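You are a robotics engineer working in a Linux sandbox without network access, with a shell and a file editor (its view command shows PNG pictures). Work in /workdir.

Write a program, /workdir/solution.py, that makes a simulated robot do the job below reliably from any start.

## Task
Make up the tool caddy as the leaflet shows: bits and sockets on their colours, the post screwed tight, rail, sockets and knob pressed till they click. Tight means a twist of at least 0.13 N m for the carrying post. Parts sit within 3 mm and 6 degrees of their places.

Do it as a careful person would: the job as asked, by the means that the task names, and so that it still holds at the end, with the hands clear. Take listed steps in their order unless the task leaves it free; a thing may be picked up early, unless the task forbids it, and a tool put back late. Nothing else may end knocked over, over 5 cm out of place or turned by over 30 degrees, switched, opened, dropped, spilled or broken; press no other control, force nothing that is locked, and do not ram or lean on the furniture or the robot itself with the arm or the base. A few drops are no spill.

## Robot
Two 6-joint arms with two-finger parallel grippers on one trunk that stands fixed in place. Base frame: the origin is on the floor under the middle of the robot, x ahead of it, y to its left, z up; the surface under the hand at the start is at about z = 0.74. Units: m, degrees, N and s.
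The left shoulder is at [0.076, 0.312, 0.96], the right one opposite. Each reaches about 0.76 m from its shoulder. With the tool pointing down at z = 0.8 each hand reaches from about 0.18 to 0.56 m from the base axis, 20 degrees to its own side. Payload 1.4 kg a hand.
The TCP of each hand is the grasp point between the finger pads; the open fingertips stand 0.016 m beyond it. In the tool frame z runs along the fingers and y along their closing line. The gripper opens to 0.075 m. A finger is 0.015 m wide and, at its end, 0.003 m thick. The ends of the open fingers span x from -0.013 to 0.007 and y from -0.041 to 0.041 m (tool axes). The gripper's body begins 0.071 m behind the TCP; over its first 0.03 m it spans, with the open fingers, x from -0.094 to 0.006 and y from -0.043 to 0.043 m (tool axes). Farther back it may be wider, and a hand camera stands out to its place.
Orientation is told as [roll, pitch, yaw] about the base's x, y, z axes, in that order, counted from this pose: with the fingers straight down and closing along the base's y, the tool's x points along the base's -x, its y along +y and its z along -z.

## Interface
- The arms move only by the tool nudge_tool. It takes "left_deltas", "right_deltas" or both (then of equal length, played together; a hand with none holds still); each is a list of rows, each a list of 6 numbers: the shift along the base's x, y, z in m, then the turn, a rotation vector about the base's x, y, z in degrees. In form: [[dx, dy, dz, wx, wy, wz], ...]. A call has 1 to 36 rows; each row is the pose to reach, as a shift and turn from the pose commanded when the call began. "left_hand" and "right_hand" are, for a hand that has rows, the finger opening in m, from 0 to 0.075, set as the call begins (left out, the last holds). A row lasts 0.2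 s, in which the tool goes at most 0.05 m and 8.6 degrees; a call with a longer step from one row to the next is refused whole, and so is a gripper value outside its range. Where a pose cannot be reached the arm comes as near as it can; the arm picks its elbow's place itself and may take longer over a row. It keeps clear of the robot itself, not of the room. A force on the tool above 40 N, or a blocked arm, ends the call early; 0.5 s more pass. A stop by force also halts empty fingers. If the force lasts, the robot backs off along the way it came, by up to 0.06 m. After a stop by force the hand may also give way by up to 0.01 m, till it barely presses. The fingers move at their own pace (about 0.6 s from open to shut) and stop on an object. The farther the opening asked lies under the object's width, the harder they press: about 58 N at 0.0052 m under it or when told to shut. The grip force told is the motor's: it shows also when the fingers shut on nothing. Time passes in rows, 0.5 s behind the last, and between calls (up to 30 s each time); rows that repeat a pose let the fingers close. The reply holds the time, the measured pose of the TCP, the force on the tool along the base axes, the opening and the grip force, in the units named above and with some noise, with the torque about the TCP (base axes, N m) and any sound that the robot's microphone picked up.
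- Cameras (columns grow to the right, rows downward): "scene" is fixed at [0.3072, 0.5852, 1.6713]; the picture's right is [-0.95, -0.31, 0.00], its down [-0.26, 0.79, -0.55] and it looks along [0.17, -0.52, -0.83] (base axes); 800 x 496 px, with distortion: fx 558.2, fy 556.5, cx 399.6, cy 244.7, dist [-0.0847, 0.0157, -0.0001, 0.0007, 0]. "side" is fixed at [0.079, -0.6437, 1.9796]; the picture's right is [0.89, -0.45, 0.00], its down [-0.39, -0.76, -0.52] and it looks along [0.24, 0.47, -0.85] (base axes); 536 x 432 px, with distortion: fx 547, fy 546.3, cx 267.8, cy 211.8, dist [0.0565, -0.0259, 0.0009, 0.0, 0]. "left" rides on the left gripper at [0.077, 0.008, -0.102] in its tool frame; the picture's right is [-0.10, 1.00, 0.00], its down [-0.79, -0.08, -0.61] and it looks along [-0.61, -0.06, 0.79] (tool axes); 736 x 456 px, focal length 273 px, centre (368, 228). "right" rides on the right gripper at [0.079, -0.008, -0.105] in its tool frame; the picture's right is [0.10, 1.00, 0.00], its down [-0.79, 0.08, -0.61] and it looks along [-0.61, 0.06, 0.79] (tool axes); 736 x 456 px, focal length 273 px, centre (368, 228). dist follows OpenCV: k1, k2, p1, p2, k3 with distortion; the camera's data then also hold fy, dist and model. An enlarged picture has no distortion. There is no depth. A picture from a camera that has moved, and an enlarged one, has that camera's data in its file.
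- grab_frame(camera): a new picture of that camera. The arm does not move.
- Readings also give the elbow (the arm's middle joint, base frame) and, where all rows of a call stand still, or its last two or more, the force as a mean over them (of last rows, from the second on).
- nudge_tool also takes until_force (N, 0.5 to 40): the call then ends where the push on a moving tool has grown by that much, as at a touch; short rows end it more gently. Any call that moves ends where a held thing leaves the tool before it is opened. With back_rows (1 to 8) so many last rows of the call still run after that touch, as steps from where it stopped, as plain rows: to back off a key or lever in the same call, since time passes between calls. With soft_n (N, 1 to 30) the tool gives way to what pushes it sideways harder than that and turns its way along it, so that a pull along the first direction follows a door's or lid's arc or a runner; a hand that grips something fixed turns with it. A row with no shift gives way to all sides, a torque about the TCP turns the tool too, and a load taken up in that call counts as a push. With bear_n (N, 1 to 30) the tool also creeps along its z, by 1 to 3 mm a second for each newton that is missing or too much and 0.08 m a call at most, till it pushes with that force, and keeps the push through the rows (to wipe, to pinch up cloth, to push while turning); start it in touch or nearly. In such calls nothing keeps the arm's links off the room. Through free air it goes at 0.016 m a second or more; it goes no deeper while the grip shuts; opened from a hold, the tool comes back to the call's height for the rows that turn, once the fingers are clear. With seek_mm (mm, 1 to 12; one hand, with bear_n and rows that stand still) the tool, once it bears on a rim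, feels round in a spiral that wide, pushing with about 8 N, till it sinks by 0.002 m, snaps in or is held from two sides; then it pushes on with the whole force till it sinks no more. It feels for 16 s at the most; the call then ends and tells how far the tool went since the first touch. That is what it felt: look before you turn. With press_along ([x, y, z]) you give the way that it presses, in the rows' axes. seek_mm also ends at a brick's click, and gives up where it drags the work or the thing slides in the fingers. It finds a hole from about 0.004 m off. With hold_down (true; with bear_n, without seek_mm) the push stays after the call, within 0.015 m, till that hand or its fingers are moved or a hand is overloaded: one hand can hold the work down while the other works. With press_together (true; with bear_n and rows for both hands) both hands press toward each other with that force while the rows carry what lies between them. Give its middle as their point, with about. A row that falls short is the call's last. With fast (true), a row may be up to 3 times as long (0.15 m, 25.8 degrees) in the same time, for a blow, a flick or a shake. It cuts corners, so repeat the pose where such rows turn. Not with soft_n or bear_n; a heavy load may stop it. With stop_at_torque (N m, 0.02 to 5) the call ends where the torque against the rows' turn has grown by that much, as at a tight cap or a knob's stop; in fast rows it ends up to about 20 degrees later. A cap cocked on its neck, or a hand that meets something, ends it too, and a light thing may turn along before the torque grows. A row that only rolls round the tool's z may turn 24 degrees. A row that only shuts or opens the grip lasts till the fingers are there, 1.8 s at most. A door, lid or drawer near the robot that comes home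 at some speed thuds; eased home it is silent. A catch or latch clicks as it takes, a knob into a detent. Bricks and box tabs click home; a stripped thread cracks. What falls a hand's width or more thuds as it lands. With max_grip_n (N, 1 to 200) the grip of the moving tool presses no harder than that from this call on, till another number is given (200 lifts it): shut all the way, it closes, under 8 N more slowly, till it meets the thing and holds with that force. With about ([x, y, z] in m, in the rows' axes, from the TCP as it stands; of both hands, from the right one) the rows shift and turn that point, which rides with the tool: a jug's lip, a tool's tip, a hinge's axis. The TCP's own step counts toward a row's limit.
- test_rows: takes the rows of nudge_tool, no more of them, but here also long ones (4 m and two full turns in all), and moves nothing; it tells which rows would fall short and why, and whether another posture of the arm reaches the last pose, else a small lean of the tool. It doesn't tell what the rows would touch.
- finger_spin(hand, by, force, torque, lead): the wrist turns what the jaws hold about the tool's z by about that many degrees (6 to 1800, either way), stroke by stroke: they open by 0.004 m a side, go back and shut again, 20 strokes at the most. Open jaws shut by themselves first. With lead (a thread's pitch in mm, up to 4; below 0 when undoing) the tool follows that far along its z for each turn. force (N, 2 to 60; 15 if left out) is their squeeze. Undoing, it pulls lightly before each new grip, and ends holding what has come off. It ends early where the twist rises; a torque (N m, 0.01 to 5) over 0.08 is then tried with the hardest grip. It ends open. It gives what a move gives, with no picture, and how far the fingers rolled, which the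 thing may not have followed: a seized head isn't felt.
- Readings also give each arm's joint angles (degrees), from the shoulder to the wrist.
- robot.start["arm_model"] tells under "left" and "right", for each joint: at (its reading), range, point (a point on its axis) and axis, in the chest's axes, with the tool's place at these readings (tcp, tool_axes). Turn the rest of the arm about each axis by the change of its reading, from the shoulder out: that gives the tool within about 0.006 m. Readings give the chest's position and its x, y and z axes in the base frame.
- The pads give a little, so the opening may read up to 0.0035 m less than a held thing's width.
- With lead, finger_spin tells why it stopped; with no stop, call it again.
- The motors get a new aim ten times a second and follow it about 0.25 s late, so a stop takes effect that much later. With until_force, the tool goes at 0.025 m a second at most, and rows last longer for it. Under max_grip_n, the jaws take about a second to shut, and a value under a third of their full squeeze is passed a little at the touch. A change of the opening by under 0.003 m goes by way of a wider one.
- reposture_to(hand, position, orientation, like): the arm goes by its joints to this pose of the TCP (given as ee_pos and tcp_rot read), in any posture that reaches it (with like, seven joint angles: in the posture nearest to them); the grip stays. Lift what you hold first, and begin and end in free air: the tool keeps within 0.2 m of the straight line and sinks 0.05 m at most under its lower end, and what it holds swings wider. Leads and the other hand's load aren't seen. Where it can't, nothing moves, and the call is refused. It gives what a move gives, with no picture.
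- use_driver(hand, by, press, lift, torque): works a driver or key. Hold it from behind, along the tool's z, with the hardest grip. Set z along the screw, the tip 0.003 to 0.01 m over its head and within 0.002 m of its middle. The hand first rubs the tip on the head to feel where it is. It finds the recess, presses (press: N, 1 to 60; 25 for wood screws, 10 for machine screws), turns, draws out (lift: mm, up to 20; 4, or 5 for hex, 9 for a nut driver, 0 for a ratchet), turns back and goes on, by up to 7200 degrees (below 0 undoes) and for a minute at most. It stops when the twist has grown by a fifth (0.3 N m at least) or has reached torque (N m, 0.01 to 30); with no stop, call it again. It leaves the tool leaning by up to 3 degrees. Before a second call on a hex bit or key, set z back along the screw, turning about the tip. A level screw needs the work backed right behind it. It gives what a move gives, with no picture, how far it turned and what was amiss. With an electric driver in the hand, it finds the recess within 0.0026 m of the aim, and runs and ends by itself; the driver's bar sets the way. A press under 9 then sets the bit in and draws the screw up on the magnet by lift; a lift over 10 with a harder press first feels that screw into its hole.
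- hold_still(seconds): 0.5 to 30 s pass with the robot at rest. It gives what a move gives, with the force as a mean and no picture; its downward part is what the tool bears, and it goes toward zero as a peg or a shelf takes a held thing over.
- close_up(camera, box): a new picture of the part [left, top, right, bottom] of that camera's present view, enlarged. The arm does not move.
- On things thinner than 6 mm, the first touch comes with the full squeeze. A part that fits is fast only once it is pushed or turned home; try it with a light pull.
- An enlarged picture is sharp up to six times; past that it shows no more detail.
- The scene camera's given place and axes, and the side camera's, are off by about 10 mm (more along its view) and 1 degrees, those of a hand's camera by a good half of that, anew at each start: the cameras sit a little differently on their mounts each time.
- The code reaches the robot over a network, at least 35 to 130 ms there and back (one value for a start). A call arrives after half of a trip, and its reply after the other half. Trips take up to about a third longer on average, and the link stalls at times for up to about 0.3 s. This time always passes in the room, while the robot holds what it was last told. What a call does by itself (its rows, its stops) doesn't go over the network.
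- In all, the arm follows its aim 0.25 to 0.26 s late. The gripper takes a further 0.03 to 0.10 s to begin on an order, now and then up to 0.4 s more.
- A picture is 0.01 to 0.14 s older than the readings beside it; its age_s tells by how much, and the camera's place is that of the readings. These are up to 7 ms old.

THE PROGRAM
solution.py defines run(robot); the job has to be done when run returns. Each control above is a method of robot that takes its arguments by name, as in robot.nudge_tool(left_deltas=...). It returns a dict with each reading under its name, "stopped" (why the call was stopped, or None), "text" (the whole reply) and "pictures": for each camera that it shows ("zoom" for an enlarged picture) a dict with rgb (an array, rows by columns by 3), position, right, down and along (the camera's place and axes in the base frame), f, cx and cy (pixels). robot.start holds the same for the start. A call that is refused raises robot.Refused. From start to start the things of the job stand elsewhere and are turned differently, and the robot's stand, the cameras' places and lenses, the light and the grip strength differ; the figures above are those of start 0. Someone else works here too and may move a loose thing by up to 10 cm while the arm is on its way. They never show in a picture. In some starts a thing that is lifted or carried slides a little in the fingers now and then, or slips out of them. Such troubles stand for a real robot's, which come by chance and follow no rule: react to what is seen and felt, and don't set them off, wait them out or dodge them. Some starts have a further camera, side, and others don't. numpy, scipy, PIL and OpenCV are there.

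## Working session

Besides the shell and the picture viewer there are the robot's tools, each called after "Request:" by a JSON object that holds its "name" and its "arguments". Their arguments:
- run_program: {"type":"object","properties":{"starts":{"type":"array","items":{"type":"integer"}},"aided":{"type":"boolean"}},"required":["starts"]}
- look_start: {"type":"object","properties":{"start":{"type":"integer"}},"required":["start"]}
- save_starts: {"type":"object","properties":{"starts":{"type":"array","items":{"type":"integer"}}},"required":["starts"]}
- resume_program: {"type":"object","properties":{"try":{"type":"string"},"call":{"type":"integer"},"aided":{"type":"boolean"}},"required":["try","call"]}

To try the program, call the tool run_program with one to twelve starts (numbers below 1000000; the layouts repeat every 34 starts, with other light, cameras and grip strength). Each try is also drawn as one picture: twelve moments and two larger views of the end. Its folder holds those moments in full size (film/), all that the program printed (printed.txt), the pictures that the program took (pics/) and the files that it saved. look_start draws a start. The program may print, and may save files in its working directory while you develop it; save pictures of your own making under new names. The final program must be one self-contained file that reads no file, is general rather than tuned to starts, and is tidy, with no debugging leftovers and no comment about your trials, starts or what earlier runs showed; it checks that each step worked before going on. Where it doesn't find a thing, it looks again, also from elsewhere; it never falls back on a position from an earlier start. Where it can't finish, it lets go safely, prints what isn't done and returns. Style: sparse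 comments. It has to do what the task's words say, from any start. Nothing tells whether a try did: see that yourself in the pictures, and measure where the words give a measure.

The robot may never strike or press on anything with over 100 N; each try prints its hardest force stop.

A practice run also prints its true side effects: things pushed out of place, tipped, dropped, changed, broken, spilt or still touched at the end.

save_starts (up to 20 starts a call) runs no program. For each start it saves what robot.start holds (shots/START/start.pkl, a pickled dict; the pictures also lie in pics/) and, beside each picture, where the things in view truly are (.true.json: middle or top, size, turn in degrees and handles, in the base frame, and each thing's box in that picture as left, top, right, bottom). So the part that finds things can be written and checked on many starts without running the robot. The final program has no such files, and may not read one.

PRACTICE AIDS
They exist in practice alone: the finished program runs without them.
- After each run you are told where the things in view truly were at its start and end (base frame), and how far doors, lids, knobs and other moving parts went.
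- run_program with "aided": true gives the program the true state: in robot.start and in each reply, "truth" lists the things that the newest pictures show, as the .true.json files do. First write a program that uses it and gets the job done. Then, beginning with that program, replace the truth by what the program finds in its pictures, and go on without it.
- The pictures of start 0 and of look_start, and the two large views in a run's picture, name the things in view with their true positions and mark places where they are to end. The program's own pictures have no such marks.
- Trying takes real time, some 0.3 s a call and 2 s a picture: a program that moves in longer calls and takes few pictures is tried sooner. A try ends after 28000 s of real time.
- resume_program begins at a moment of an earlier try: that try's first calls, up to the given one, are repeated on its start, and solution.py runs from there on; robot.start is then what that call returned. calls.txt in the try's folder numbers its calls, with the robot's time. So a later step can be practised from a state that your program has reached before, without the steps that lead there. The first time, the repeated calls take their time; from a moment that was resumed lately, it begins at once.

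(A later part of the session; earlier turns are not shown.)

```bash
cd /workdir && cat src/plan.py src/parts.py
```

```text
import cv2
import numpy as np
from scipy.spatial import ConvexHull
from kin import *
from world import *

MARGINS = (2, 4, 8, 16, 32)
LEANS = (-24, -16, -8, 0, 8, 16, 23, 30, 36, 42, 47)
SKEWS = [(0, 0)] + [(s * skew, r * roll) for skew, roll in ((15, 0), (30, 0), (42, 0), (30, 12), (42, 12), (42, 22))
                    for s in (-1, 1) for r in ((-1, 1) if roll else (0,))]
NO = -1e3


def skin(solids, spacing):
    """Points all over convex solids, about so many mm apart."""
    found = []
    for points in solids:
        for a, b, c in points[ConvexHull(points).simplices]:
            n = int(max(np.linalg.norm(e) for e in (a - b, b - c, c - a)) / (spacing * MM)) + 1
            found += [(i * a + j * b + (n - i - j) * c) / n for i in range(n + 1) for j in range(n + 1 - i)]
    found = np.array(found)
    corners = np.concatenate(solids)
    found = np.concatenate([corners, found])
    return found[np.unique((found / (spacing * MM)).round(), axis=0, return_index=True)[1]]


TIPS = [skin(finger.solids[:2], 3) for finger in FINGERS]
ROOTS = [skin(finger.solids[2:], 10) for finger in FINGERS]
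BODY = np.concatenate([skin(PALM.solids, 18), skin(Shape(camera_solids()).solids, 12)])
SIGHT = np.linspace(0.25, 0.9, 8)[:, None] * (0.077, 0, -0.102)


def apart(pair, opening):
    return np.concatenate([points + (0, side * opening / 2, 0) for points, side in zip(pair, (1, -1))])


class Relief:
    """Heights over the table in mm, widened by several margins."""

    def __init__(self, things, widest=16):
        height = np.zeros((np.diff(AREA, axis=0)[0] / MM).astype(int), np.uint8)
        solids = [put(thing.pose, points) for thing in things for points in thing.shape.solids]
        for points in sorted(solids, key=lambda p: p[:, 2].max()):
            corners = cv2.convexHull(((points[:, 1::-1] - AREA[0, ::-1]) / MM * 8).astype(np.int32))
            cv2.fillConvexPoly(height, corners, int(np.clip((points[:, 2].max() - TABLE) / MM + 0.5, 0, 255)), shift=3)
        self.maps, done = {}, 0.8
        for margin in MARGINS[:MARGINS.index(widest) + 1]:
            size = 2 * int(round(margin - done)) + 1
            self.maps[margin] = height = cv2.dilate(height, cv2.getStructuringElement(cv2.MORPH_ELLIPSE if margin < 32 else cv2.MORPH_RECT, (size, size)))
            done = margin

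    def under(self, points, margin):
        height = self.maps[margin]
        i, j = (np.clip((points[..., k] - AREA[0, k]) / MM + 0.5, 0, height.shape[k] - 1).astype(np.int32) for k in (0, 1))
        return height[i, j]

    def gaps(self, poses, points, *margins):
        """For each margin and pose, how far (mm) the lowest of the points stays over the relief."""
        points = put(poses.astype(np.float32), points.astype(np.float32))
        height = (points[..., 2] - TABLE) / MM
        return [(height - self.under(points, margin)).min(-1) for margin in margins]


def rate(arm, poses, openings, relief):
    """How good each pose of the hand is, for reach and for clearance."""
    shape, poses, openings = poses.shape[:-2], poses.reshape(-1, 4, 4), np.broadcast_to(openings, poses.shape[:-2]).ravel()
    merit, k = np.full(len(poses), NO), np.flatnonzero(poses[:, 2, 2] < -0.6)
    room = np.minimum(arm.room(poses[k]), arm.room(raised(poses[k], 0.06)))
    k, room = k[room > 0.03], room[room > 0.03]
    tilt = np.arccos(np.minimum(-poses[k, 2, 2], 1))
    merit[k] = -2.2 * tilt ** 2 - 4 * np.maximum(0.3 - room, 0) - 0.05 * abs(arm.joints(poses[k])[:, 5])
    for pose in arm.shunned:
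        merit[k] -= 1.5 * (np.linalg.norm(poses[k, :2, 3] - pose[:2, 3], axis=1) < 0.02) * ((poses[k, :3, :3] * pose[:3, :3]).sum((1, 2)) > 2.9)
    for opening in np.unique(openings[k]):
        j = k[openings[k] == opening]
        tight, fair, wide = (gap > 0.8 for gap in relief.gaps(poses[j], apart(TIPS, opening), 2, 4, 8))
        merit[j] += np.where(tight, -1.2 * ~fair - 0.4 * ~wide, NO)
        j = j[tight]
        near, far = relief.gaps(poses[j], np.concatenate([apart(ROOTS, opening), BODY]), 8, 16)
        merit[j] += np.where(near > 4, -0.8 * (far < 12) - 2.5 * (relief.gaps(poses[j], SIGHT, 8)[0] < -18), NO)
    return np.maximum(merit, NO).reshape(shape)


class Holds:
    """The ways to hold a thing: poses of the hand in the thing's frame, each in several turns about its z."""

    def __init__(self, thing):
        ways = [(lean, 0) for lean in LEANS]
        if not thing.upright and not thing.turns:
            ways += [(lean, back) for lean in (40, 46, 52, 90, 128, 134, 140, 180) for back in (3, 7, 11, 13.5, 16)]
        poses, widths, costs = [], [], []
        for x, y, z, heading, width in thing.grips:
            for lean, back in ways:
                centre = np.array([x, y, thing.shape.middle[2] / MM + 2 if back and thing.name != 'post' else z - 20 * (back > 0)])
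                poses.append(frame(aim(np.radians(heading), np.radians(lean)), centre * MM) @ frame(None, (0, 0, -back * MM)))
                widths.append(width * MM)
                costs.append(abs(x - thing.grips[0][0]) / 40 + back / 8 + 0.3 * (z != thing.grips[0][2]))
        self.poses, self.widths, self.costs = np.array(poses), np.array(widths), np.array(costs)
        self.spins = frame(rot(2, np.arange(thing.turns or 36) * 2 * np.pi / (thing.turns or 36)))

    def at(self, pose):
        return pose @ self.spins @ self.poses[:, None]

    def rate(self, arms, pose, play, relief):
        """Merits by arm, hold and turn, with the fingers this much wider than the thing."""
        return np.array([rate(arm, self.at(pose), self.widths[:, None] + play, relief) for arm in arms])


def footprint(thing):
    return skin(thing.shape.solids, 8)


def resting_places(world, thing, arms, relief, towards, keep_off=None):
    """Free, level places to put a thing down, handy for one arm or both."""
    xy = cells(0.02).reshape(-1, 2)
    reach = np.array([np.hypot(xy[:, 0] - 0.06, xy[:, 1] - ARM_Y[arm.hand]) for arm in arms])
    good = (xy[:, 0] > 0.235) & (abs(xy[:, 1]) < 0.5) & (reach.min(0) < 0.5) & world.table[::5, ::5].ravel()
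    xy, reach = xy[good], reach[:, good]
    places = np.c_[xy, world.floor(np.c_[xy, np.full(len(xy), TABLE)])]
    unhandy = np.maximum(abs(reach - 0.38) - 0.05, 0) * 10
    detour = np.linalg.norm(xy - towards[:2], axis=1) + np.linalg.norm(xy - thing.middle[:2], axis=1)
    crowding = 0.01 * np.minimum(cv2.blur(relief.maps[16], (90, 90))[::20, ::20].ravel()[good], 30)
    points, found = footprint(thing), []
    rests = list(thing.rests(not thing.upright and not thing.turns))[:2]
    for rest in np.concatenate([r[::max(len(r) * max(thing.turns, 1) // 12, 1)] for r in rests]):
        poses = frame(None, places - put(rest, thing.shape.middle) * (1, 1, 0)) @ rest
        spots = put(poses, points)
        free = (relief.under(spots, 16) == ((places[:, 2:] - TABLE) / MM).round()).all(1) & (places[:, 2] < TABLE + 0.01)
        free &= spots[..., 0].min(1) > 0.2
        if keep_off is not None:
            free &= (keep_off.under(spots, 16) == 0).all(1)
        for cost in (*unhandy, unhandy.max(0)):
            cost = np.where(free, cost + detour + crowding, np.inf)
            for _ in range(1 if thing.turns or len(rests) > 1 else 3):
                if np.isfinite(cost.min()):
                    found.append(poses[cost.argmin()])
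                    cost[np.linalg.norm(xy - xy[cost.argmin()], axis=1) < 0.08] = np.inf
    return found


class Step:
    """One arm takes a thing with the hand at `grasp` and sets it at `target`, holding it as `hold`."""

    def __init__(self, merit, arm, grasp, opening, hold, width, target, final):
        self.merit, self.arm, self.grasp, self.opening = merit, arm, grasp, opening
        self.hold, self.width, self.target, self.final = hold, width, target, final


def pick_options(thing, holds, arms, relief, bare, rough):
    """By arm and hold: the best merit, the hand's pose and its opening. A rough pick turns a bar as the fingers shut."""
    poses, openings, costs = [holds.at(thing.pose)], [holds.widths + 0.016], [0]
    for skew, roll in np.radians(SKEWS[1:]) if rough else [(0, 0)]:
        turned = poses[0].copy()
        turned[..., :3, :3] = rot(2, skew) @ turned[..., :3, :3] @ rot(0, roll)
        opening = holds.widths + (0.008 if not rough else 0.018 + 0.05 * abs(skew))
        turned[..., 2, 3] += abs(np.sin(roll)) * 0.022
        poses.append(turned), openings.append(np.minimum(opening, 0.075)), costs.append(0.3 + 3 * abs(skew) + 5 * abs(roll))
    poses, openings = np.stack(poses, 1), np.stack(openings, 1)
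    merit = np.array([rate(arm, poses, openings[..., None], relief) for arm in arms]) - np.array(costs)[:, None]
    if rough:
        k = np.nonzero(merit.max(0) > NO / 2)
        held = poses[k] @ inv(holds.poses[k[0]])
        held = np.array([flat(*pose[:2, 3], thing.pose[2, 3], yaw_of(pose)) for pose in held]).reshape(-1, 4, 4)
        merit[(slice(None), *k)] -= 4 * (bare.gaps(held, footprint(thing), 4)[0] < -3) * (k[1] > 0)
    merit = merit.reshape(len(arms), len(poses), -1)
    best, index = merit.argmax(-1), np.arange(len(poses))
    return merit.max(-1), poses.reshape(len(poses), -1, 4, 4)[index, best], openings[index, best // len(holds.spins)]


def plan_step(world, thing, arms, keep_off=None):
    """The first step on the best way to bring a part to its seat, or with keep_off just out of the way."""
    relief, bare = Relief(world.known()), Relief(world.known(thing))
    holds, seat = Holds(thing), world.base.pose @ thing.seat
    starts = [pick_options(thing, holds, arms, relief, bare, False)]
    ends = holds.rate(arms, seat, 0.005, bare) - holds.costs[:, None] if keep_off is None else None
    if thing is world.post and keep_off is None:
        ends = np.where(holds.poses[:, None, 2, 2] < -0.9999, ends + spinning(arms, holds.at(seat)), NO)

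    def step(merit, start, place, pose, final):
        total = start[0] + place.max(-1)
        a, h = np.unravel_index(total.argmax(), total.shape)
        target = pose @ holds.spins[place[a, h].argmax()]
        return Step(merit + total[a, h], arms[a], start[1][a, h], start[2][a, h], holds.poses[h], holds.widths[h], target, final)

    steps = [step(0, starts[0], ends, seat, True)] if keep_off is None else []
    if not steps or steps[0].merit < -3.5:
        if thing.turns and starts[0][0].max() < -2.5:
            starts.append(pick_options(thing, holds, arms, relief, bare, True))
        places = resting_places(world, thing, arms, bare, seat[:3, 3], keep_off)
        merits = np.array([holds.rate(arms, pose, 0.016, bare) - holds.costs[:, None] for pose in places])
        worth = np.zeros(len(places))
        if keep_off is None and places:
            best = merits.max(-1)
            worth = (best + ends.max(-1)).max((1, 2))
            for _ in range(2):
                onward = (best + worth[:, None, None]).max(0) - 2.5
                worth = np.maximum(worth, (best + onward).max((1, 2)))
        steps += [step(w - 2.5, start, merit, pose, False) for start in starts for w, merit, pose in zip(worth, merits, places)]
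    best = max(steps, key=lambda s: s.merit, default=None)
    return best if best and best.merit > NO / 2 else None


def plan_place(world, arm, to_seat):
    """Where the thing that is in the hand can go: to its seat if that is asked and in reach, else to a free place."""
    thing, hold, width = arm.grasp.thing, arm.grasp.hold, arm.grasp.width
    relief, spins = Relief(world.known()), Holds(thing).spins
    seat = world.base.pose @ thing.seat
    for final in (True, False) if to_seat else (False,):
        places = np.array([seat] if final else resting_places(world, thing, [arm], relief, seat[:3, 3]) + [thing.origin])
        targets = (places[:, None] @ spins).reshape(-1, 4, 4)
        merit = rate(arm, targets @ hold, width + (0.005 if final else 0.016), relief)
        if final and thing is world.post:
            merit += spinning([arm], targets @ hold)[0] + NO * (hold[2, 2] > -0.99)
        if merit.max() > NO / 2:
            return Step(merit.max(), arm, None, None, hold, width, targets[merit.argmax()], final)
    return None


def spinning(arms, poses):
    """No merit where the wrist could not turn a quarter both ways from the pose."""
    room = np.array([np.min([arm.room(poses @ frame(rot(2, a))) for a in np.radians((-50, -25, 0, 25, 50))], 0) for arm in arms])
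    return np.where(room > 0.03, -4 * np.maximum(0.3 - room, 0), NO)


def plan_drag(world, arms):
    """Where to draw the base so that all its seats are in easy reach: (step, parts in the way)."""
    base = world.base
    shifts = np.array([(x, y, 0) for x in np.arange(-0.22, 0.06, 0.01) for y in np.arange(-0.12, 0.125, 0.01)]).round(3)
    poses = frame(None, shifts) @ base.pose

    def reach(points):
        return np.array([np.hypot(points[..., 0] - 0.06, points[..., 1] - ARM_Y[arm.hand]) for arm in arms])

    stud = reach(put(poses, world.post.seat[None, :3, 3])[:, 0]).min(0)
    cost = 6 * np.linalg.norm(shifts, axis=1) + 100 * np.maximum(stud - 0.462, 0) + 2 * shifts.any(1)
    for part in world.parts:
        far = reach(put(poses, part.seat[None, :3, 3])[:, 0])
        if part in world.bits and part.pose is not None:
            far = np.maximum(far, reach(part.middle)[:, None])
        cost += 60 * np.maximum(far.min(0) - 0.56, 0) ** 2 / 0.1
    rim = skin([np.array([(x, y, z) for x in (-0.125, 0.125) for y in (-0.098, 0.098) for z in (0, MM)])], 8)
    cost += 100 * (put(poses, rim)[..., 0].min(1) < 0.215)
    fixed, whole = Relief(world.known(base, *world.parts)), Relief(world.known(base))
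    holds, options = Holds(base), []
    first = holds.rate(arms, base.pose, 0.012, Relief(world.known())).max(-1)
    loose = [part for part in world.known() if part in world.parts and not part.fitted]
    local = [put(inv(base.pose), put(part.pose, footprint(part)))[:, :2] for part in loose]
    for k in np.argsort(cost)[:150]:
        if not shifts[k].any():
            options.append((cost[k], k, []))
            continue
        swept = put(between(base.pose, poses[k], 12), rim)
        if fixed.under(swept, 2).any():
            continue
        cost[k] += 3 * fixed.under(swept, 8).any(1).mean()
        way = put(inv(base.pose), poses[k, :3, 3])[:2] * np.linspace(0, 1, 12)[:, None, None]
        near = [(abs(p - way) - (0.125, 0.098)).max(-1).min(1) for p in local]
        blocking = [part for part, gap in zip(loose, near) if gap.min() < min(0.012, gap[0] - 0.002)]
        options.append((cost[k] + 1.5 * len(blocking), k, blocking))
    for _, k, blocking in sorted(options, key=lambda o: o[0])[:10]:
        if not shifts[k].any():
            return None, []
        total = first + np.array([np.where(arm.room(holds.at(poses[k])[:, 0]) > 0.05, 0, NO) for arm in arms])
        total -= 8 * abs(np.cross(put(base.pose, holds.poses[:, :3, 3]) - base.pose[:3, 3], shifts[k])[:, 2]) / np.linalg.norm(shifts[k])
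        a, h = np.unravel_index(total.argmax(), total.shape)
        if total[a, h] > NO / 2:
            return Step(total[a, h], arms[a], base.pose @ holds.poses[h], holds.widths[h] + 0.012, holds.poses[h], holds.widths[h],
                        poses[k], False), blocking
    return None, []
import numpy as np
from shapes import *

DECK = 16.0
SOCKET_R = dict(zip(COLOURS, (8.5, 9.0, 9.6, 10.9, 12.0, 13.0)))
SOCKET_X = dict(zip(COLOURS, np.arange(-2.5, 3) * 36.4))
BIT_X = dict(zip(COLOURS, np.arange(-3.5, 4) * 22.0))
RAIL_Y, HOLDER_Y, POST_Y, DRIVER_Y, LEVEL_X = -14.0, -62.0, 28.0, 70.0, -72.0
PIN_X = (-72.8, 36.4)


def pocket(x, y, half_x, half_y, gap):
    walls = []
    for s in (-1, 1):
        walls.append(box(*sorted((x + s * half_x, x + s * (half_x + 2.5))), y - half_y, y + half_y, DECK, DECK + 7, 'teal', 0))
        for t in (-1, 1):
            walls.append(box(*sorted((x + s * gap, x + s * (half_x + 2.5))), *sorted((y + t * half_y, y + t * (half_y + 2.5))),
                             DECK, DECK + 7, 'teal', 0))
    return walls


def base_solids():
    solids = [box(-125, 125, -98, 98, 0, DECK, 'teal', 0.3, 1.3)]
    solids += [disc(x, -87, DECK + 0.1, 5.5, colour) for colour, x in BIT_X.items()]
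    solids += [box(-104, 104, y - 0.6, y + 0.6, DECK, DECK + 0.1, 'white') for y in (RAIL_Y - 13, RAIL_Y + 13)]
    solids += [box(x - 0.6, x + 0.6, RAIL_Y - 11, RAIL_Y + 11, DECK, DECK + 0.1, 'white') for x in (-106, 106)]
    solids += pocket(0, HOLDER_Y, 96, 13, 20) + pocket(LEVEL_X, POST_Y, 38.3, 8.8, 14)
    solids += [lathe([(DECK, r), (DECK + h, r)], 'steel', x, y, 0, 8) for x, y, r, h in
               ((0, POST_Y, 4, 12), (PIN_X[0], RAIL_Y, 3, 8), (PIN_X[1], RAIL_Y, 3, 8))]
    for s in (-1, 1):
        solids.append(box(*sorted((s * 104.5, s * 107.5)), DRIVER_Y - 12, DRIVER_Y + 12, DECK, DECK + 17, 'teal', 0))
        solids += [box(x - 5, x + 5, *sorted((DRIVER_Y + s * w, DRIVER_Y + s * (w + 2.5))), DECK, DECK + h, 'teal', 0)
                   for x, w, h in ((-83, 19, 12.5), (-13, 19, 12.5), (35, 5.5, 17))]
    return solids


def rail_solids():
    solids = [box(-105, 105, -12, 12, 0, 10, 'black', 0.7, 0.5)]
    solids += [lathe([(10, 4.4), (17.9, 4.4), (19, 3.3)], colour, x, sides=16) for colour, x in SOCKET_X.items()]
    return solids


def holder_solids():
    solids = [box(-95, 95, -12, 12, 0, 20, 'grey', 0.5, 0.4)]
    for colour, x in BIT_X.items():
        solids += [disc(x, 0, 20.1, 7.75, colour), disc(x, 0, 20.2, 5, 'mixed', 0)]
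    return solids


def level_solids():
    return [box(-37.5, 37.5, -8, 8, 0, 22, 'amber', 1, 0.9), box(-15, 15, -5.5, 5.5, 22, 22.1, 'mixed', 0),
            box(-13.5, 13.5, -4.3, 4.3, 22, 22.2, 'lime', 0.5), box(-15, 15, -8.1, 8.1, 6, 16, 'mixed', 0),
            box(-12, 12, -8.2, 8.2, 8, 14, 'lime', 0)]


def driver_solids():
    squash = 27 / 35
    return [lying([(-102.5, 4), (-100, 10), (-95, 14), (-88, 16)], 'mint', 13.5, squash),
            lying([(-88, 16), (-78, 17.2), (-60, 17.5), (-45, 17), (-30, 14.5)], 'mixed', 13.5, squash),
            lying([(-30, 14.5), (-20, 13.8), (-6, 14.6)], 'black', 13.5, squash),
            lying([(-6, 15), (0, 15)], 'mint', 13.5, squash),
            lying([(0, 3.2), (62, 3.2)], 'steel', 13.5), lying([(62, 5), (102.5, 5)], 'steel', 13.5)]


def post_solids():
    return [lathe([(0, 11), (13, 11), (18, 9)], 'steel', trust=0.6), lathe([(18, 9), (60, 9)], 'steel'),
            lathe([(60, 9), (62, 11.3), (89, 11.3), (90, 10.3)], 'steel'), lathe([(90, 4.5), (99, 4.5), (100, 3.5)], 'steel')]


def knob_solids():
    return [lathe([(0, 12), (13, 12)], 'brick', trust=0.6),
            lathe([(13, 17.5), (14.5, 19), (23.3, 19), (25, 17.75), (28.3, 10)], 'brick', sides=32)]


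def socket_solids(colour):
    r = SOCKET_R[colour]
    return [lathe([(0, r), (6, r)], 'steel', trust=0.4), lathe([(6, r + 0.1), (20, r + 0.1)], colour),
            lathe([(20, r), (27, r), (28, r - 0.8)], 'steel', trust=0.7)]


def bit_solids(colour):
    return [lathe([(0, 3.4), (18, 3.4)], 'steel', trust=0.5, sides=12),
            lathe([(18, 4), (19, 4.65), (35, 4.65), (36, 4)], colour, sides=16),
            lathe([(36, 3), (41, 3), (50, 1.5)], 'steel', trust=0, sides=8)]


def block_solids():
    return [box(-70.5, 70.5, -37.5, 37.5, 0, 13, 'wood', 1, 0.5)]


def tray_solids():
    solids = [box(-126, 126, -116, 116, 0, 4, 'tray', 0)]
    for s in (-1, 1):
        solids += [box(*sorted((s * 123, s * 128.5)), -114, 114, 0, 13, 'tray'), box(-124, 124, *sorted((s * 112.5, s * 118)), 0, 13, 'tray')]
    return solids


def finger_solids(side):
    sections = [(16, -5, 3), (0, -20, 5), (-14, -35, 7.5), (-50, -88, 22), (-71, -90, 22)]
    return [([(x, side * y, z) for z, back, thick in pair for x in (back, 5) for y in (0, thick)], 'dark', 0)
            for pair in zip(sections, sections[1:])]


def palm_solids():
    return [box(-94, 6, -44, 44, -101, -68, 'dark', 0), box(-85, 0, -40, 40, -250, -101, 'dark', 0)]


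def camera_solids():
    return [box(68, 102, -24, 24, -128, -95, 'dark', 0, 5), box(0, 70, -14, 14, -128, -104, 'dark', 0)]


def across(xs, y, zs, width, heading=0):
    """Grips as (x, y, z, heading, width), from both ends."""
    return [(x, y, z, heading + flip, width) for x in xs for z in zs for flip in (0, 180)]


def around(zs, width):
    return [(0, 0, z, 0, width) for z in zs]


BASE_GRIPS = (across((-60, -35, 35, 60), HOLDER_Y, [33.7], 31) + across((LEVEL_X - 25, LEVEL_X + 25), POST_Y, [33.7], 22.6)
              + across([35], DRIVER_Y, [35], 16) + across([-13], DRIVER_Y, [35], 43) + across((-106, 106), DRIVER_Y, [35], 3, 90))


def leaflet_solids():
    return [([(x, y, z) for x in (k * 10, 250 - k * 10) for y in (-215, 215) for z in (k * 21.5, k * 21.5 + 32)], 'mixed', 0)
            for k in range(12)]
```

```bash
cd /workdir && cat src/world.py; cat dl.py tr.py ck.py build.py
```

```text
import copy
import cv2
import numpy as np
from scipy.optimize import linear_sum_assignment
from kin import *
from vision import *
from debug import *

AREA = np.array([[0.1, -0.8], [1.0, 0.8]])
HOLES = np.array([(x, y, 0) for x in (-54, -18, 18, 54) for y in (-22.5, 22.5)]) * MM
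POST_FLANK = [(z, 9) for z in (24, 32, 40, 48, 56)] + [(z, 11.3) for z in (66, 75, 84)]


class Thing:
    """Turns tells how many ways round it looks the same about its z; 0 for a turned body."""

    def __init__(self, name, solids, keys=(), turns=1, grips=()):
        self.name, self.shape, self.keys, self.turns = name, Shape(solids), [NAMES.index(k) for k in keys], turns
        self.pose, self.grips, self.held = None, grips, False

    def at(self, pose):
        twin = copy.copy(self)
        twin.pose = pose
        return twin

    @property
    def middle(self):
        return put(self.pose, self.shape.middle)

    @property
    def upright(self):
        return self.pose[2, 2] > 0.94

    def rests(self, fallen):
        """The ways it can lie on a level floor."""
        tilts = [0] + ([np.pi / 2, np.pi] if fallen else []) + ([-np.pi / 2] if fallen and self.turns else [])
        tilts += [np.radians(55), np.radians(125)] if fallen and self.name == 'knob' else []
        for tilt in tilts:
            R = rot(0, tilt)
            yaws = np.arange(0, 360 / max(self.turns, 1), 3 if self.turns else 12) if self.turns or 0 < tilt < 3 else [0]
            yield frame(rot(2, np.radians(yaws)) @ R, (0, 0, -(self.shape.ends @ R[2]).min()))


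class Part(Thing):
    """Its seat is given on the base. It stands depth mm over the seat when it misses, and rest mm when it is in."""

    def __init__(self, name, solids, keys, turns, grips, seat, depth, snaps=False, carrier=None, rest=0):
        super().__init__(name, solids, keys, turns, grips)
        self.seat, self.depth, self.rest = frame(None, np.add(seat, (0, 0, DECK)) * MM), depth, rest
        self.snaps, self.carrier = snaps, carrier
        self.fitted = self.fast = self.handled = False
        self.last, self.origin, self.searches, self.refuted = None, None, 0, []

    def lose(self, pose):
        self.pose, self.last, self.searches, self.fitted, self.held = None, pose, 0, False, False


def in_range(points):
    x, y = points[..., 0], points[..., 1]
    return (x > 0.19) & (abs(y) < 0.72) & (np.hypot(x - 0.06, abs(y) - 0.3) < 0.8)


def cells(step):
    return np.stack(np.meshgrid(*(np.arange(a, b, step) for a, b in AREA.T), indexing='ij'), -1)


def mosaic(views, z, step):
    """The table as seen from straight above."""
    xy = cells(step)
    points, total, weight = np.dstack([xy, np.full(xy.shape[:2], z)]), 0, 1e-9
    for view in views:
        uv = view.project(points)
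        w = (view.sees(uv) * ((view.eye[2] - z) / ((points - view.eye) ** 2).sum(-1)) ** 4)[..., None]
        total, weight = total + w * view.sample(uv), weight + w
    return total / weight


def oblong(tone, step, half, band, yaws, sides=4, zone=1):
    """Where the tone best steps down across all the sides of an oblong: merit, x, y, yaw."""
    n = int((np.hypot(*half) + 1.5 * band) / step)
    u = np.stack(np.meshgrid(*[np.arange(-n, n + 1) * step] * 2, indexing='ij'), -1)
    best = (-1,)
    for yaw in np.radians(yaws):
        local, merit = u @ rot(2, yaw)[:2, :2], zone
        for axis, sign in ((0, -1), (1, -1), (1, 1), (0, 1))[:sides]:
            out = sign * local[..., axis] - half[axis]
            kernel = -np.sign(out) * (abs(out) < band) * (abs(local[..., 1 - axis]) < half[1 - axis])
            contrast = cv2.filter2D(tone.astype(np.float32), -1, (2 * kernel / abs(kernel).sum()).astype(np.float32))
            merit = merit * np.tanh(np.maximum(contrast, 0.01)) ** (1 / sides)
        at = np.unravel_index(merit.argmax(), merit.shape)
        best = max(best, (merit.max(), *(AREA[0] + step * np.array(at)), yaw))
    return best


def agreed(points, colour, views, most):
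    """Those of the points, some way apart, at which most views show the paint."""
    hits, seen = np.zeros((2, len(points)))
    for view in views if len(points) else ():
        uv = view.project(points)[None]
        hits += view.sees(uv)[0] * likeness(view.sample(uv), colour)[0]
        seen += view.sees(uv)[0]
    kept = []
    for point in points[np.argsort(-hits / (seen + 1.5))]:
        if len(kept) < most and all(np.linalg.norm(point - other) > 0.008 for other in kept):
            kept.append(point)
    return kept


class World:
    def __init__(self):
        self.base = Thing('base', base_solids(), ('yellow', 'green'), grips=BASE_GRIPS)
        self.block, self.leaflet = Thing('block', block_solids(), turns=2), Thing('leaflet', leaflet_solids())
        self.trays = [Thing('tray', tray_solids()) for _ in range(2)]
        spots = ('yellow', 'orange', 'green')
        self.level = Part('level', level_solids(), ('amber', 'lime'), 2, across((0, -20, 20), 0, (20, 25), 16), (LEVEL_X, POST_Y, 0), 7)
        self.driver = Part('driver', driver_solids(), ('mint',), 1, across((-45, -58), 0, [21], 35), (0, DRIVER_Y, 0), 12)
        self.post = Part('post', post_solids(), (), 0, around([80], 22.6), (0, POST_Y, 0), 11, rest=4.5)
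        self.knob = Part('knob', knob_solids(), ('brick',), 0, around([23], 38), (0, POST_Y, 90), 10, True, self.post)
        self.rail = Part('rail', rail_solids(), spots, 1, across((0, -10, 10, -20, 20, -30, 30), 0, [18], 24), (0, RAIL_Y, 0), 8, True)
        self.holder = Part('holder', holder_solids(), spots, 1, across((0, -30, 30, -60, 60), 0, (20, 25), 24), (0, HOLDER_Y, 0), 7)
        self.sockets = [Part(c + ' socket', socket_solids(c), (c,), 0, around((21, 27), 2 * SOCKET_R[c]), (x, RAIL_Y, 10), 9, True, self.rail)
                        for c, x in SOCKET_X.items()]
        self.bits = [Part(c + ' bit', bit_solids(c), (c,), 0, around([36], 9.3), (x, HOLDER_Y, 4), 16, False, self.holder)
                     for c, x in BIT_X.items()]
        self.parts = [self.level, self.driver, self.post, self.knob, self.rail, *self.sockets, self.holder, *self.bits]
        self.things = [self.base, self.block, self.leaflet, *self.trays, *self.parts]
        self.table = None

    def known(self, *without):
        return [t for t in self.things if t.pose is not None and not t.held and t not in without]

    def bodies(self, *without):
        return [(t.shape, t.pose) for t in self.known(self.leaflet, *without)]

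    def move_base(self, pose):
        for part in self.parts:
            if part.fitted:
                part.pose = pose @ inv(self.base.pose) @ part.pose
        self.base.pose = pose

    def floor(self, points):
        """The height of what a loose thing would lie on there."""
        z = np.full(len(points), TABLE)
        for thing, top in ((self.trays[0], 4), (self.trays[1], 4), (self.block, 17), (self.base, DECK)):
            if thing.pose is not None:
                z[(abs(put(inv(thing.pose), points)[:, :2]) < thing.shape.hi[:2]).all(1)] = TABLE + top * MM
        return z

    def best_views(self, thing, pose, views, most=4):
        ranked, others = [], self.bodies(thing)
        points = put(pose, thing.shape.middle + 0.4 * (thing.shape.corners() - thing.shape.middle))
        for view in views:
            uv = view.project(points)
            seen, reach = view.sees(uv), np.linalg.norm(points - view.eye, axis=1)
            if seen.any():
                seen &= view.cast(others, view.rays(uv))[0] > reach
                ranked.append((seen.mean() ** 2 * view.f ** 0.5 / reach.mean(), view))
        return [view for merit, view in sorted(ranked, key=lambda r: -r[0])[:most] if merit > 0]

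    def examine(self, thing, pose, views, doubt=4.0, tilt=1.0):
        """Fit a thing near a pose; gives how sure the fit is, and the pose."""
        views = self.best_views(thing, pose, views)
        standing = pose[2, 2] > 0.94
        spread = [doubt, doubt, 1.5 * tilt] if standing else [doubt] * 3
        spread += [tilt, tilt, 0.8 * doubt] if thing.turns else [0.3 * tilt, 0.3 * tilt, 0] if standing else [2 * doubt] * 2 + [0]
        found = fit(views, thing.shape, pose, spread, self.bodies(thing), count=140 if thing.turns else 70)
        paint = colour_score(views, thing.shape, found.pose[None])[0] if views else 0
        return found.support ** 2 * paint ** 0.5, found.pose

    def guesses(self, thing, views, fallen):
        """Poses that would put one of the thing's paints on a patch of that paint."""
        points, _, colours = thing.shape.patches()
        poses = [np.zeros((0, 4, 4))]
        for rest in thing.rests(fallen):
            for key in thing.keys:
                own = points[colours == key]
                spot = put(rest, (own[own[:, 0] < -0.08] if thing is self.driver else own).mean(0)[None])[:, 0]
                found = [np.zeros((0, 3))]
                for view in views:
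                    uv = view.spots(key)
                    found.append(view.ground(uv, self.floor(view.ground(uv, TABLE + 0.01 + spot[0, 2])) + spot[0, 2]))
                found = np.concatenate(found)
                found = found[in_range(found)]
                for shape, pose in self.bodies(thing, self.base, *self.trays):
                    found = found[shape.distance(put(inv(pose), found)) > 0.002]
                found = agreed(found, key, views, 8 if len(rest) > 1 else 60)
                poses += [frame(None, place - spot) @ rest for place in found]
        return np.concatenate(poses)

    def post_guesses(self, fallen):
        poses, last = [], self.post.last
        for rest in list(self.post.rests(fallen and last is not None))[:2]:
            xy = cells(0.003 if len(rest) == 1 else 0.006).reshape(-1, 2)
            xy = xy[in_range(xy)]
            if len(rest) > 1:
                xy = xy[np.linalg.norm(xy - last[:2, 3], axis=1) < 0.18]
            places = np.c_[xy, self.floor(np.c_[xy, xy[:, 0] * 0 + TABLE])]
            poses.append((frame(None, places)[:, None] @ rest).reshape(-1, 4, 4))
        return np.concatenate(poses)

    def find(self, thing, views, fallen=False):
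        """Look for a thing all over the table; gives how sure the best find is, and its pose."""
        if thing is self.post:
            poses = self.post_guesses(fallen)
            merit = edge_score(views, POST_FLANK, poses)
        else:
            poses = self.guesses(thing, views, fallen)
            merit = colour_score(views, thing.shape, poses) if len(poses) else np.zeros(0)
        marks = put(poses, np.array([thing.shape.middle, thing.shape.middle + [0, 0, 0.02]] + [[0.02, 0, 0]] * (thing.turns > 0)))
        top, tries = merit.max(initial=0), []
        while len(tries) < 4 + 4 * fallen and merit.max(initial=0) > max(0.5 * top, 0.05):
            k = merit.argmax()
            tries.append((poses[k], (merit[k] / top) ** 0.3))
            merit[np.linalg.norm(marks - marks[k], axis=-1).max(1) < 0.012] = 0
        if thing.handled:
            seat = self.base.pose @ thing.seat
            tries += [(pose, 1) for pose in (thing.origin, seat, raised(seat, thing.depth * MM / 2), raised(seat, thing.depth * MM))]
        best = (0, None)
        for pose, weight in tries:
            sure, pose = self.examine(thing, pose, views)
            sure *= weight * 0.6 ** sum(np.linalg.norm((pose - other)[:3, 3]) < 0.012 for other in thing.refuted)
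            if sure > best[0] and not self.overlaps(thing, pose):
                best = sure, pose
        return best

    def overlaps(self, thing, pose):
        points = put(pose, thing.shape.patches()[0])
        return any((shape.distance(put(inv(at), points)) < -0.0025).mean() > 0.1 for shape, at in self.bodies(thing, *self.mates(thing)))

    def mates(self, part):
        """The things that a part may stand in."""
        return [part.carrier] + [self.block] * (part in self.bits)

    def map_table(self, views):
        """The bare wood, the trays, the bit block and the leaflet."""
        step = 0.004
        picture = mosaic(views, TABLE + 0.008, step)
        warmth = 5 * (picture[..., 0] - picture[..., 2]) / (picture.sum(-1) + 1)
        places = np.dstack([cells(step), np.full(warmth.shape, TABLE)]).reshape(-1, 3)
        self.table = warmth > 0.3
        for thing in (*self.trays, self.block):
            thing.pose = None

        def cold():
            taken = (self.floor(places).reshape(warmth.shape) > TABLE) | (picture.sum(-1) < 5)
            return -np.where(taken, np.median(warmth[self.table]), warmth)

        for tray in self.trays:
            merit, x, y, yaw = oblong(cold(), step, (0.128, 0.118), 0.014, range(-12, 13, 4))
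            log('tray %.2f' % merit)  #dbg
            if merit > 0.15:
                tray.pose = fit(views, tray.shape, flat(x, y, TABLE, yaw), [4, 4, 0, 0, 0, 1.5], count=60).pose
        merit, x, y, yaw = oblong(cold(), step, (0.03, 0.22), 0.035, range(-20, 21, 4), 3, (abs(cells(step) - (0.8, 0)) < (0.22, 0.36)).all(-1))
        log('leaflet %.2f' % merit)  #dbg
        self.leaflet.pose = flat(x, y, TABLE, yaw) @ frame(None, (-0.03, 0, 0)) if merit > 0.12 else None
        in_tray = abs(self.floor(places) - TABLE - 0.004).reshape(warmth.shape) < MM
        merit, x, y, yaw = oblong(warmth * in_tray, step, (0.07, 0.037), 0.01, range(0, 180, 6))
        log('block %.2f' % merit)  #dbg
        if merit > 0.2:
            self.block.pose = self.examine(self.block, flat(x, y, TABLE + 0.004, yaw), views, tilt=0.1)[1]

    def find_bits(self, bits, views):
        """Tell which bit stands in which hole of the block."""
        poses = flat(*self.block.pose[:2, 3], TABLE + 0.004, yaw_of(self.block.pose)) @ frame(None, HOLES)
        views = self.best_views(self.block, self.block.pose, views, 6)
        merit = np.array([colour_score(views, bit.shape, poses) for bit in bits])
        log('bits', merit.max(1).round(2), np.sort(merit, 1)[:, -2].round(2))  #dbg
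        for i, k in zip(*linear_sum_assignment(-np.log(merit + 0.05))):
            if merit[i, k] > 0.1 and all(np.linalg.norm((poses[k] - other)[:3, 3]) > 0.008 for other in bits[i].refuted[1:]):
                bits[i].pose = poses[k]

    def take_stock(self, views):
        """Find all that is loose; a thing that these views miss is left where it was last seen."""
        loose = [part for part in (self.holder, self.rail, self.driver, self.level, self.knob, *self.sockets, self.post, *self.bits)
                 if not part.fitted and not part.held]
        before = [part.pose for part in loose]
        for part in loose:
            part.pose = None
        self.map_table(views)
        bits = [bit for bit in self.bits if not bit.handled]
        if bits and self.block.pose is not None:
            self.find_bits(bits, views)
        for part, was in zip(loose, before):
            if part.pose is None:
                sure, pose = self.find(part, views, part.handled or part.searches > 0)
                part.pose = pose if sure > 0.2 else was
                log('found', part.name, '%.2f' % sure, '' if pose is None else pose[:3, 2:].T.round(3).ravel())  #dbg
            part.searches += part.pose is None
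            part.fitted = part.handled and self.at_seat(part, part.pose)

    def at_seat(self, part, pose):
        if pose is None:
            return False
        off = inv(self.base.pose @ part.seat) @ pose
        turned = abs(wrap(yaw_of(off) * part.turns)) / max(part.turns, 1)
        return np.hypot(*off[:2, 3]) < 0.004 and abs(off[2, 3]) < 0.0028 and off[2, 2] > np.cos(0.1) and turned < 0.1
import sys,re
# python3 dl.py RUN a b [s]: compact debug log
run,a,b=sys.argv[1],int(sys.argv[2]),int(sys.argv[3]); S=len(sys.argv)>4; o=''
for l in open(f'/workdir/runs/{run}/dbg.txt'):
    w=l.split()
    if not w or not w[0].isdigit() or not a<=int(w[0])<=b or w[1] in('tray','leaflet') : continue
    t=re.sub(r'\[ ','[',' '.join(w[1:])); t=re.sub(r'-?0\.(?=[ \]])','0',t); t=re.sub(r'(\d)\.(?=[ \]])',r'\1',t)
    if w[1]=='settle':
        if S: o+=' s'+t[7:]
    elif w[1]=='go':
        m=re.match(r'go \[(.*?)\] \[(.*?)\](.*)',t); c=m[1].split(); g=m[2].split()
        if float(c[3])!=0: o+=' %s(%s)%s'%({'-1.7':'L','-2':'r'}.get(c[3],'P'+c[3][1:]),' '.join(g[:3]),m[3].strip())
    elif w[1]=='tap': o+=' T'+t[t.index('] [')+2:]
    elif w[1] in('press','turn','found','grip','carrier','base','held'): o+=' | '+(re.sub(r' \[[^\]]*,.*?\]','',t) if w[1]=='press' else t)
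    else: o+='\n'+w[0]+' '+t[:110]
print(o)
from dev import *
dr=sys.argv[1]; a,b=int(sys.argv[2]),int(sys.argv[3]); h=None
for n,name,kw,r in load('runs/'+dr):
    if not a<=n<=b: continue
    if name in('close_up','grab_frame'): print(n,name,kw); continue
    h=kw.get('hand') or ('left' if 'left_deltas' in kw else 'right' if 'right_deltas' in kw else h or 'left')
    rows=kw.get(h+'_deltas',[[0]*6]); o={k:v for k,v in kw.items() if 'deltas' not in k}
    print(n,h[0],len(rows),(np.array(rows[-1][:3])*1e3).round(1),o,'t%.1f'%r['clock'],(np.array(r[h+'_ee_pos'])*1e3).round(1),np.array(r[h+'_tcp_rot']),'F',r[h+'_wrist_force'],'op %.1f'%(r[h+'_opening']*1e3),r['stopped'] or '',*[l for l in r['text'].split('\n') if not l.startswith(('clock','left','right','chest'))])
from dev import *
import job as jobmod
from job import *
def restore(robot,path,cls=None):
    S=pickle.load(open(path,'rb')); cls=cls or Job; st=robot.start
    robot.start=pickle.load(open('/workdir/shots/0/start.pkl','rb')); J=cls(robot); robot.start=st
    LOG.n0=S['n']; J.world.table=S['table']
    for t,x in zip(J.world.things,S['things']): t.__dict__.update(x)
    for a,x in zip(J.arms,S['arms']): a.__dict__.update(x)
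    J.out=None if S['out'] is None else J.arms[S['out']]
    return J
def kept(dr):
    out=[]
    with open(dr+'/keep.pkl','rb') as f:
        while True:
            try: out.append(pickle.load(f))
            except EOFError: return out
# python3 build.py final | dev [MODE] [extra.py]
import re, sys
final = sys.argv[1] == 'final'
out = []
for name in ['kin'] + ['debug'] * (not final) + ['arm', 'shapes', 'parts', 'vision', 'calib', 'world', 'plan', 'job']:
    lines = [l for l in open(f'/workdir/src/{name}.py').read().split('\n') if not re.match(r'(import|from) ', l) and not (final and l.endswith('#dbg'))]
    out.append('\n'.join(lines).strip('\n'))
head = '''"""Makes up the tool caddy: calibrates the arms on the base, finds each part with the hand cameras and fits it."""
import copy

import cv2
import numpy as np
from scipy.optimize import linear_sum_assignment
from scipy.spatial import ConvexHull
from scipy.spatial.transform import Rotation as Rot

'''
if not final:
    head = "import os; os.environ['OMP_NUM_THREADS'] = os.environ['OPENBLAS_NUM_THREADS'] = '1'\n" + head + "import pickle, time\nMODE = %r\n" % (sys.argv[2] if len(sys.argv) > 2 else '')
    if len(sys.argv) > 3: out.append(open(sys.argv[3]).read())
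open('/workdir/solution.py', 'w').write(head + '\n\n\n'.join(out) + '\n')
```

```bash
cd /workdir && ls runs/026_start1 runs/026_start1/film | head -40; python3 dl.py 026_start1 60 2000 | grep -v '^[0-9]* bits' | sed 's/| found [^|]*//g' | cut -c1-420 | head -70
```

```text
runs/026_start1:
calls.txt
ck_124.pkl
ck_55.pkl
ck_72.pkl
ck_98.pkl
dbg.txt
film
film.png
keep.pkl
log.pkl
pics
printed.txt
solution.py

runs/026_start1/film:
00_0s.png
01_22s.png
02_64s.png
03_112s.png
04_165s.png
05_206s.png
06_285s.png
07_352s.png
08_492s.png
09_610s.png
10_794s.png
11_879s.png
 | grip 17.5 of 16.0 [-0.1 -0.9 1 0 0.2 0 ] | base 0.93 345 [-1.4 -1.9 1.6 0.2 -0.1 0.3]
72 == base t=118 cpu=37
72 take level left -6.5 final tilt 46 [0.661 -0.013 0.739]
75 sight 0.90 [-0.9 -0.3 -0.4 0.5 0.1 -0.7] | grip 14.8 of 16.0 [0.5 -0.2 1.4 0.1 -0.2 -0.1] | held 0.96 151 [2.4 -0.2 1.7 -0.3 -0.9 0 ] | base 0.95 332 [-4.3 0.9 1.4 0 0.1 -0.3] L(6.9 -4.3 9.9) P4(1 0.6 0) | base 0.93 337 [1.3 -0.3 2 0.2 -0.1 0.1]
98 seated level 0.80 [-1.1 -0.4 1.7 0.7 -0.2 0.1]
98 == level t=159 cpu=38
98 take driver right -3.6 final tilt 9 [0.387 -0.397 0.745]
102 sight 0.57 [1.5 0.2 0.4 0 0.4 0.2] | grip 34.3 of 35.0 [-1.1 0 1 -0.1 -0.2 -0.1] | held 0.78 153 [-0.7 -0.6 0.2 -0.1 0.4 0.1] | base 0.96 308 [3.6 -1.9 0.3 0.3 -0.2 0.4] L(-2.3 0.7 7) P3(0.2 -0.6 3.2) P6(-0.2 -0.3 1.6) | base 0.93 344 [-0.4 0 0.3 0.3 0 -0.1]
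124 seated driver 0.67 [-0.1 -0.4 -0.4 -0.2 1.4 -0.1]
124 == driver t=192 cpu=40
124 take post right -4.0 staging tilt 23 [0.587 -0.319 0.744]
128 sight 0.63 [-0.5 -0.7 0.3 -0.1 0 0 ] | grip 21.0 of 22.6 [-0.6 0.5 -1.8 -0.1 0.3 0 ] | held 0.86 171 [0.9 0.8 1 0 0.1 0 ] P1(-2.2 0 0.5)
148 take post right -0.8 final tilt 0 [0.358 -0.221 0.74 ]
152 sight 0.62 [1.3 -0.7 0.1 0 0 0 ] | grip 20.6 of 22.6 [0 -0.2 0.4 0 0.2 0 ] | held first 0.64 | held 0.64 130 [4.8 0 0.7 0 -1.3 0 ] | base 0.90 278 [-0.7 0.6 1 0.1 0 -0.1] L(4.6 -0.7 32.4) r(5.3 0 32.3) L(4.9 1.1 32.5) r(4.8 0 32.3) L(4.8 -0.3 32.6) r(4.5 0.2 32.5) L(3.7 0.6 32.5) r(3.7 -0.2 32.3) L(3.6 -0.9 32.7) r(3.5 0.1 32.6)
181 stop stopped in row 5 (right hand): the force on the tool passed its limit at 40 N (the reading
182 relax [-0.3 0 0 0 -0.1 0 ] None
182 TROUBLE post stopped in row 5 (right hand): the force on the tool passed its limit at 40 N (the readings are f | held first 0.46 | held 0.46 132 [0.8 0 0.3 0 0.2 0 ] | base 0.94 269 [-0.9 3.4 0.7 0.1 -0.1 0.2] L(3.6 -3.1 31.8) r(3.6 -1.9 31.9) L(3.6 -0.9 31.9) r(2.8 -2.9 32) L(1.9 -2.7 31.5) r(2.5 -2.3 31.8) L(2.6 -1 31.6) r(1.8 -2.7 31.7) L(1.4 -2.9 31.9) r(1.4 -1.6 31.5) L(1 -1.4 31.5) r(0.8 -2.6 31.8) L(0.4 -2
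209 TROUBLE post it does not go in | held first 0.53 | held 0.53 134 [-1.2 0.1 0.2 0.2 0.9 0 ] | base 0.89 257 [-0.8 -1.1 0.8 0.1 -0.1 -0.2] L(0 0.4 31.8) r(-0.1 1.4 31.7) L(-0.5 2.4 31.7) r(-0.2 0.4 31.4) L(-0.6 1 31.5) r(-0.4 1.4 31.5) L(-0.7 1.6 31.5) r(-0.6 1 31.5) L(-0.5 0 31.7) r(-1.3 1.7 31.5) L(-1.1 2.2 31.5) r(-1.2 1.2 31.6) L(-0.9 0 31.7) r(-1.6 1.4 31.3)
236 TROUBLE post it does not go in | held first 0.53 | held 0.53 138 [-5.9 1.1 -1.3 0.3 1.9 0 ] | base 0.95 269 [0.1 0.1 1.4 0 -0.1 0.1] L(0.8 -1.8 31) r(-5.5 -3 29.8) L(-14.8 -1.6 22.7) r(-26.3 -1.9 20.6) L(-26 -0.4 20.3) r(-29.2 0.3 19.8) L(-27.9 1.1 20.6) r(-28.2 0.4 20.6) L(-26.8 0.6 21.5) r(-26.6 0.9 21.6) L(-16.4 1.7 23.3) r(-16.4 1.4 23.2) L(-4.7 1.9 23) r(-4.2 1.9 22.7)
263 TROUBLE post it does not go in | held first 0.38 | held 0.38 134 [2.4 0.7 0.5 0.1 -0.7 0 ] P1(0.8 0.1 20.3) P1(-1 0.3 18.8)
271 TROUBLE post something is in the way
297 find base 0.79 [-0.7 -0.7 -0.4 0 0 -4.3]
297 block 0.63
309 take post right -0.8 final tilt 0 [0.357 -0.221 0.74 ]
312 sight 0.18 [3.4 -0.7 0.2 0 0 0 ]
312 TROUBLE post it is not where it was
373 find base 0.77 [0.2 -0.6 -0.5 0 0 0.2]
373 block 0.65
373 take post right -0.9 final tilt 0 [0.367 -0.218 0.739]
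377 sight 0.60 [0.8 -0.3 0.4 -0.1 0.1 0 ] | grip 20.7 of 22.6 [1 -0.1 -0.3 0.1 -0.2 0 ] | held 0.86 133 [-0.5 0.8 0.6 0.1 0.5 0 ] | base 0.67 236 [0.6 1 0.4 0 0 0 ] L(-0.1 -1.7 7.5) P3(0.1 -1.2 6.6) P6(0.2 -1.9 6)
390 strokes [144 -56] | turn 56 -56 0.01 [4.3 0.5 1 ] | turn 256 -56 -0.02 [-2.1 0 -11.9] | turn 456 -56 0.01 [-0.5 0.1 -11.7] | turn 656 -56 -0.01 [-1 -0.4 -12.1] | turn 856 -56 0.01 [-1.9 -1 -11.4] | turn 1056 -56 0.03 [-2.1 -0.1 -12 ] | turn 1256 -56 -0.02 [-1.4 0 -11 ] | turn 1456 -56 0.0 [-0.7 -0.8 -9.7] | turn 1656 -56 -0.01 [-0.5 0.1 -10.5] | turn 1856 -56 0.04 [-1 -0.2 -11.6] | turn 2056 -56 0.02 [-0.4 -0.9 -
505 STOP the post does not come tight
```

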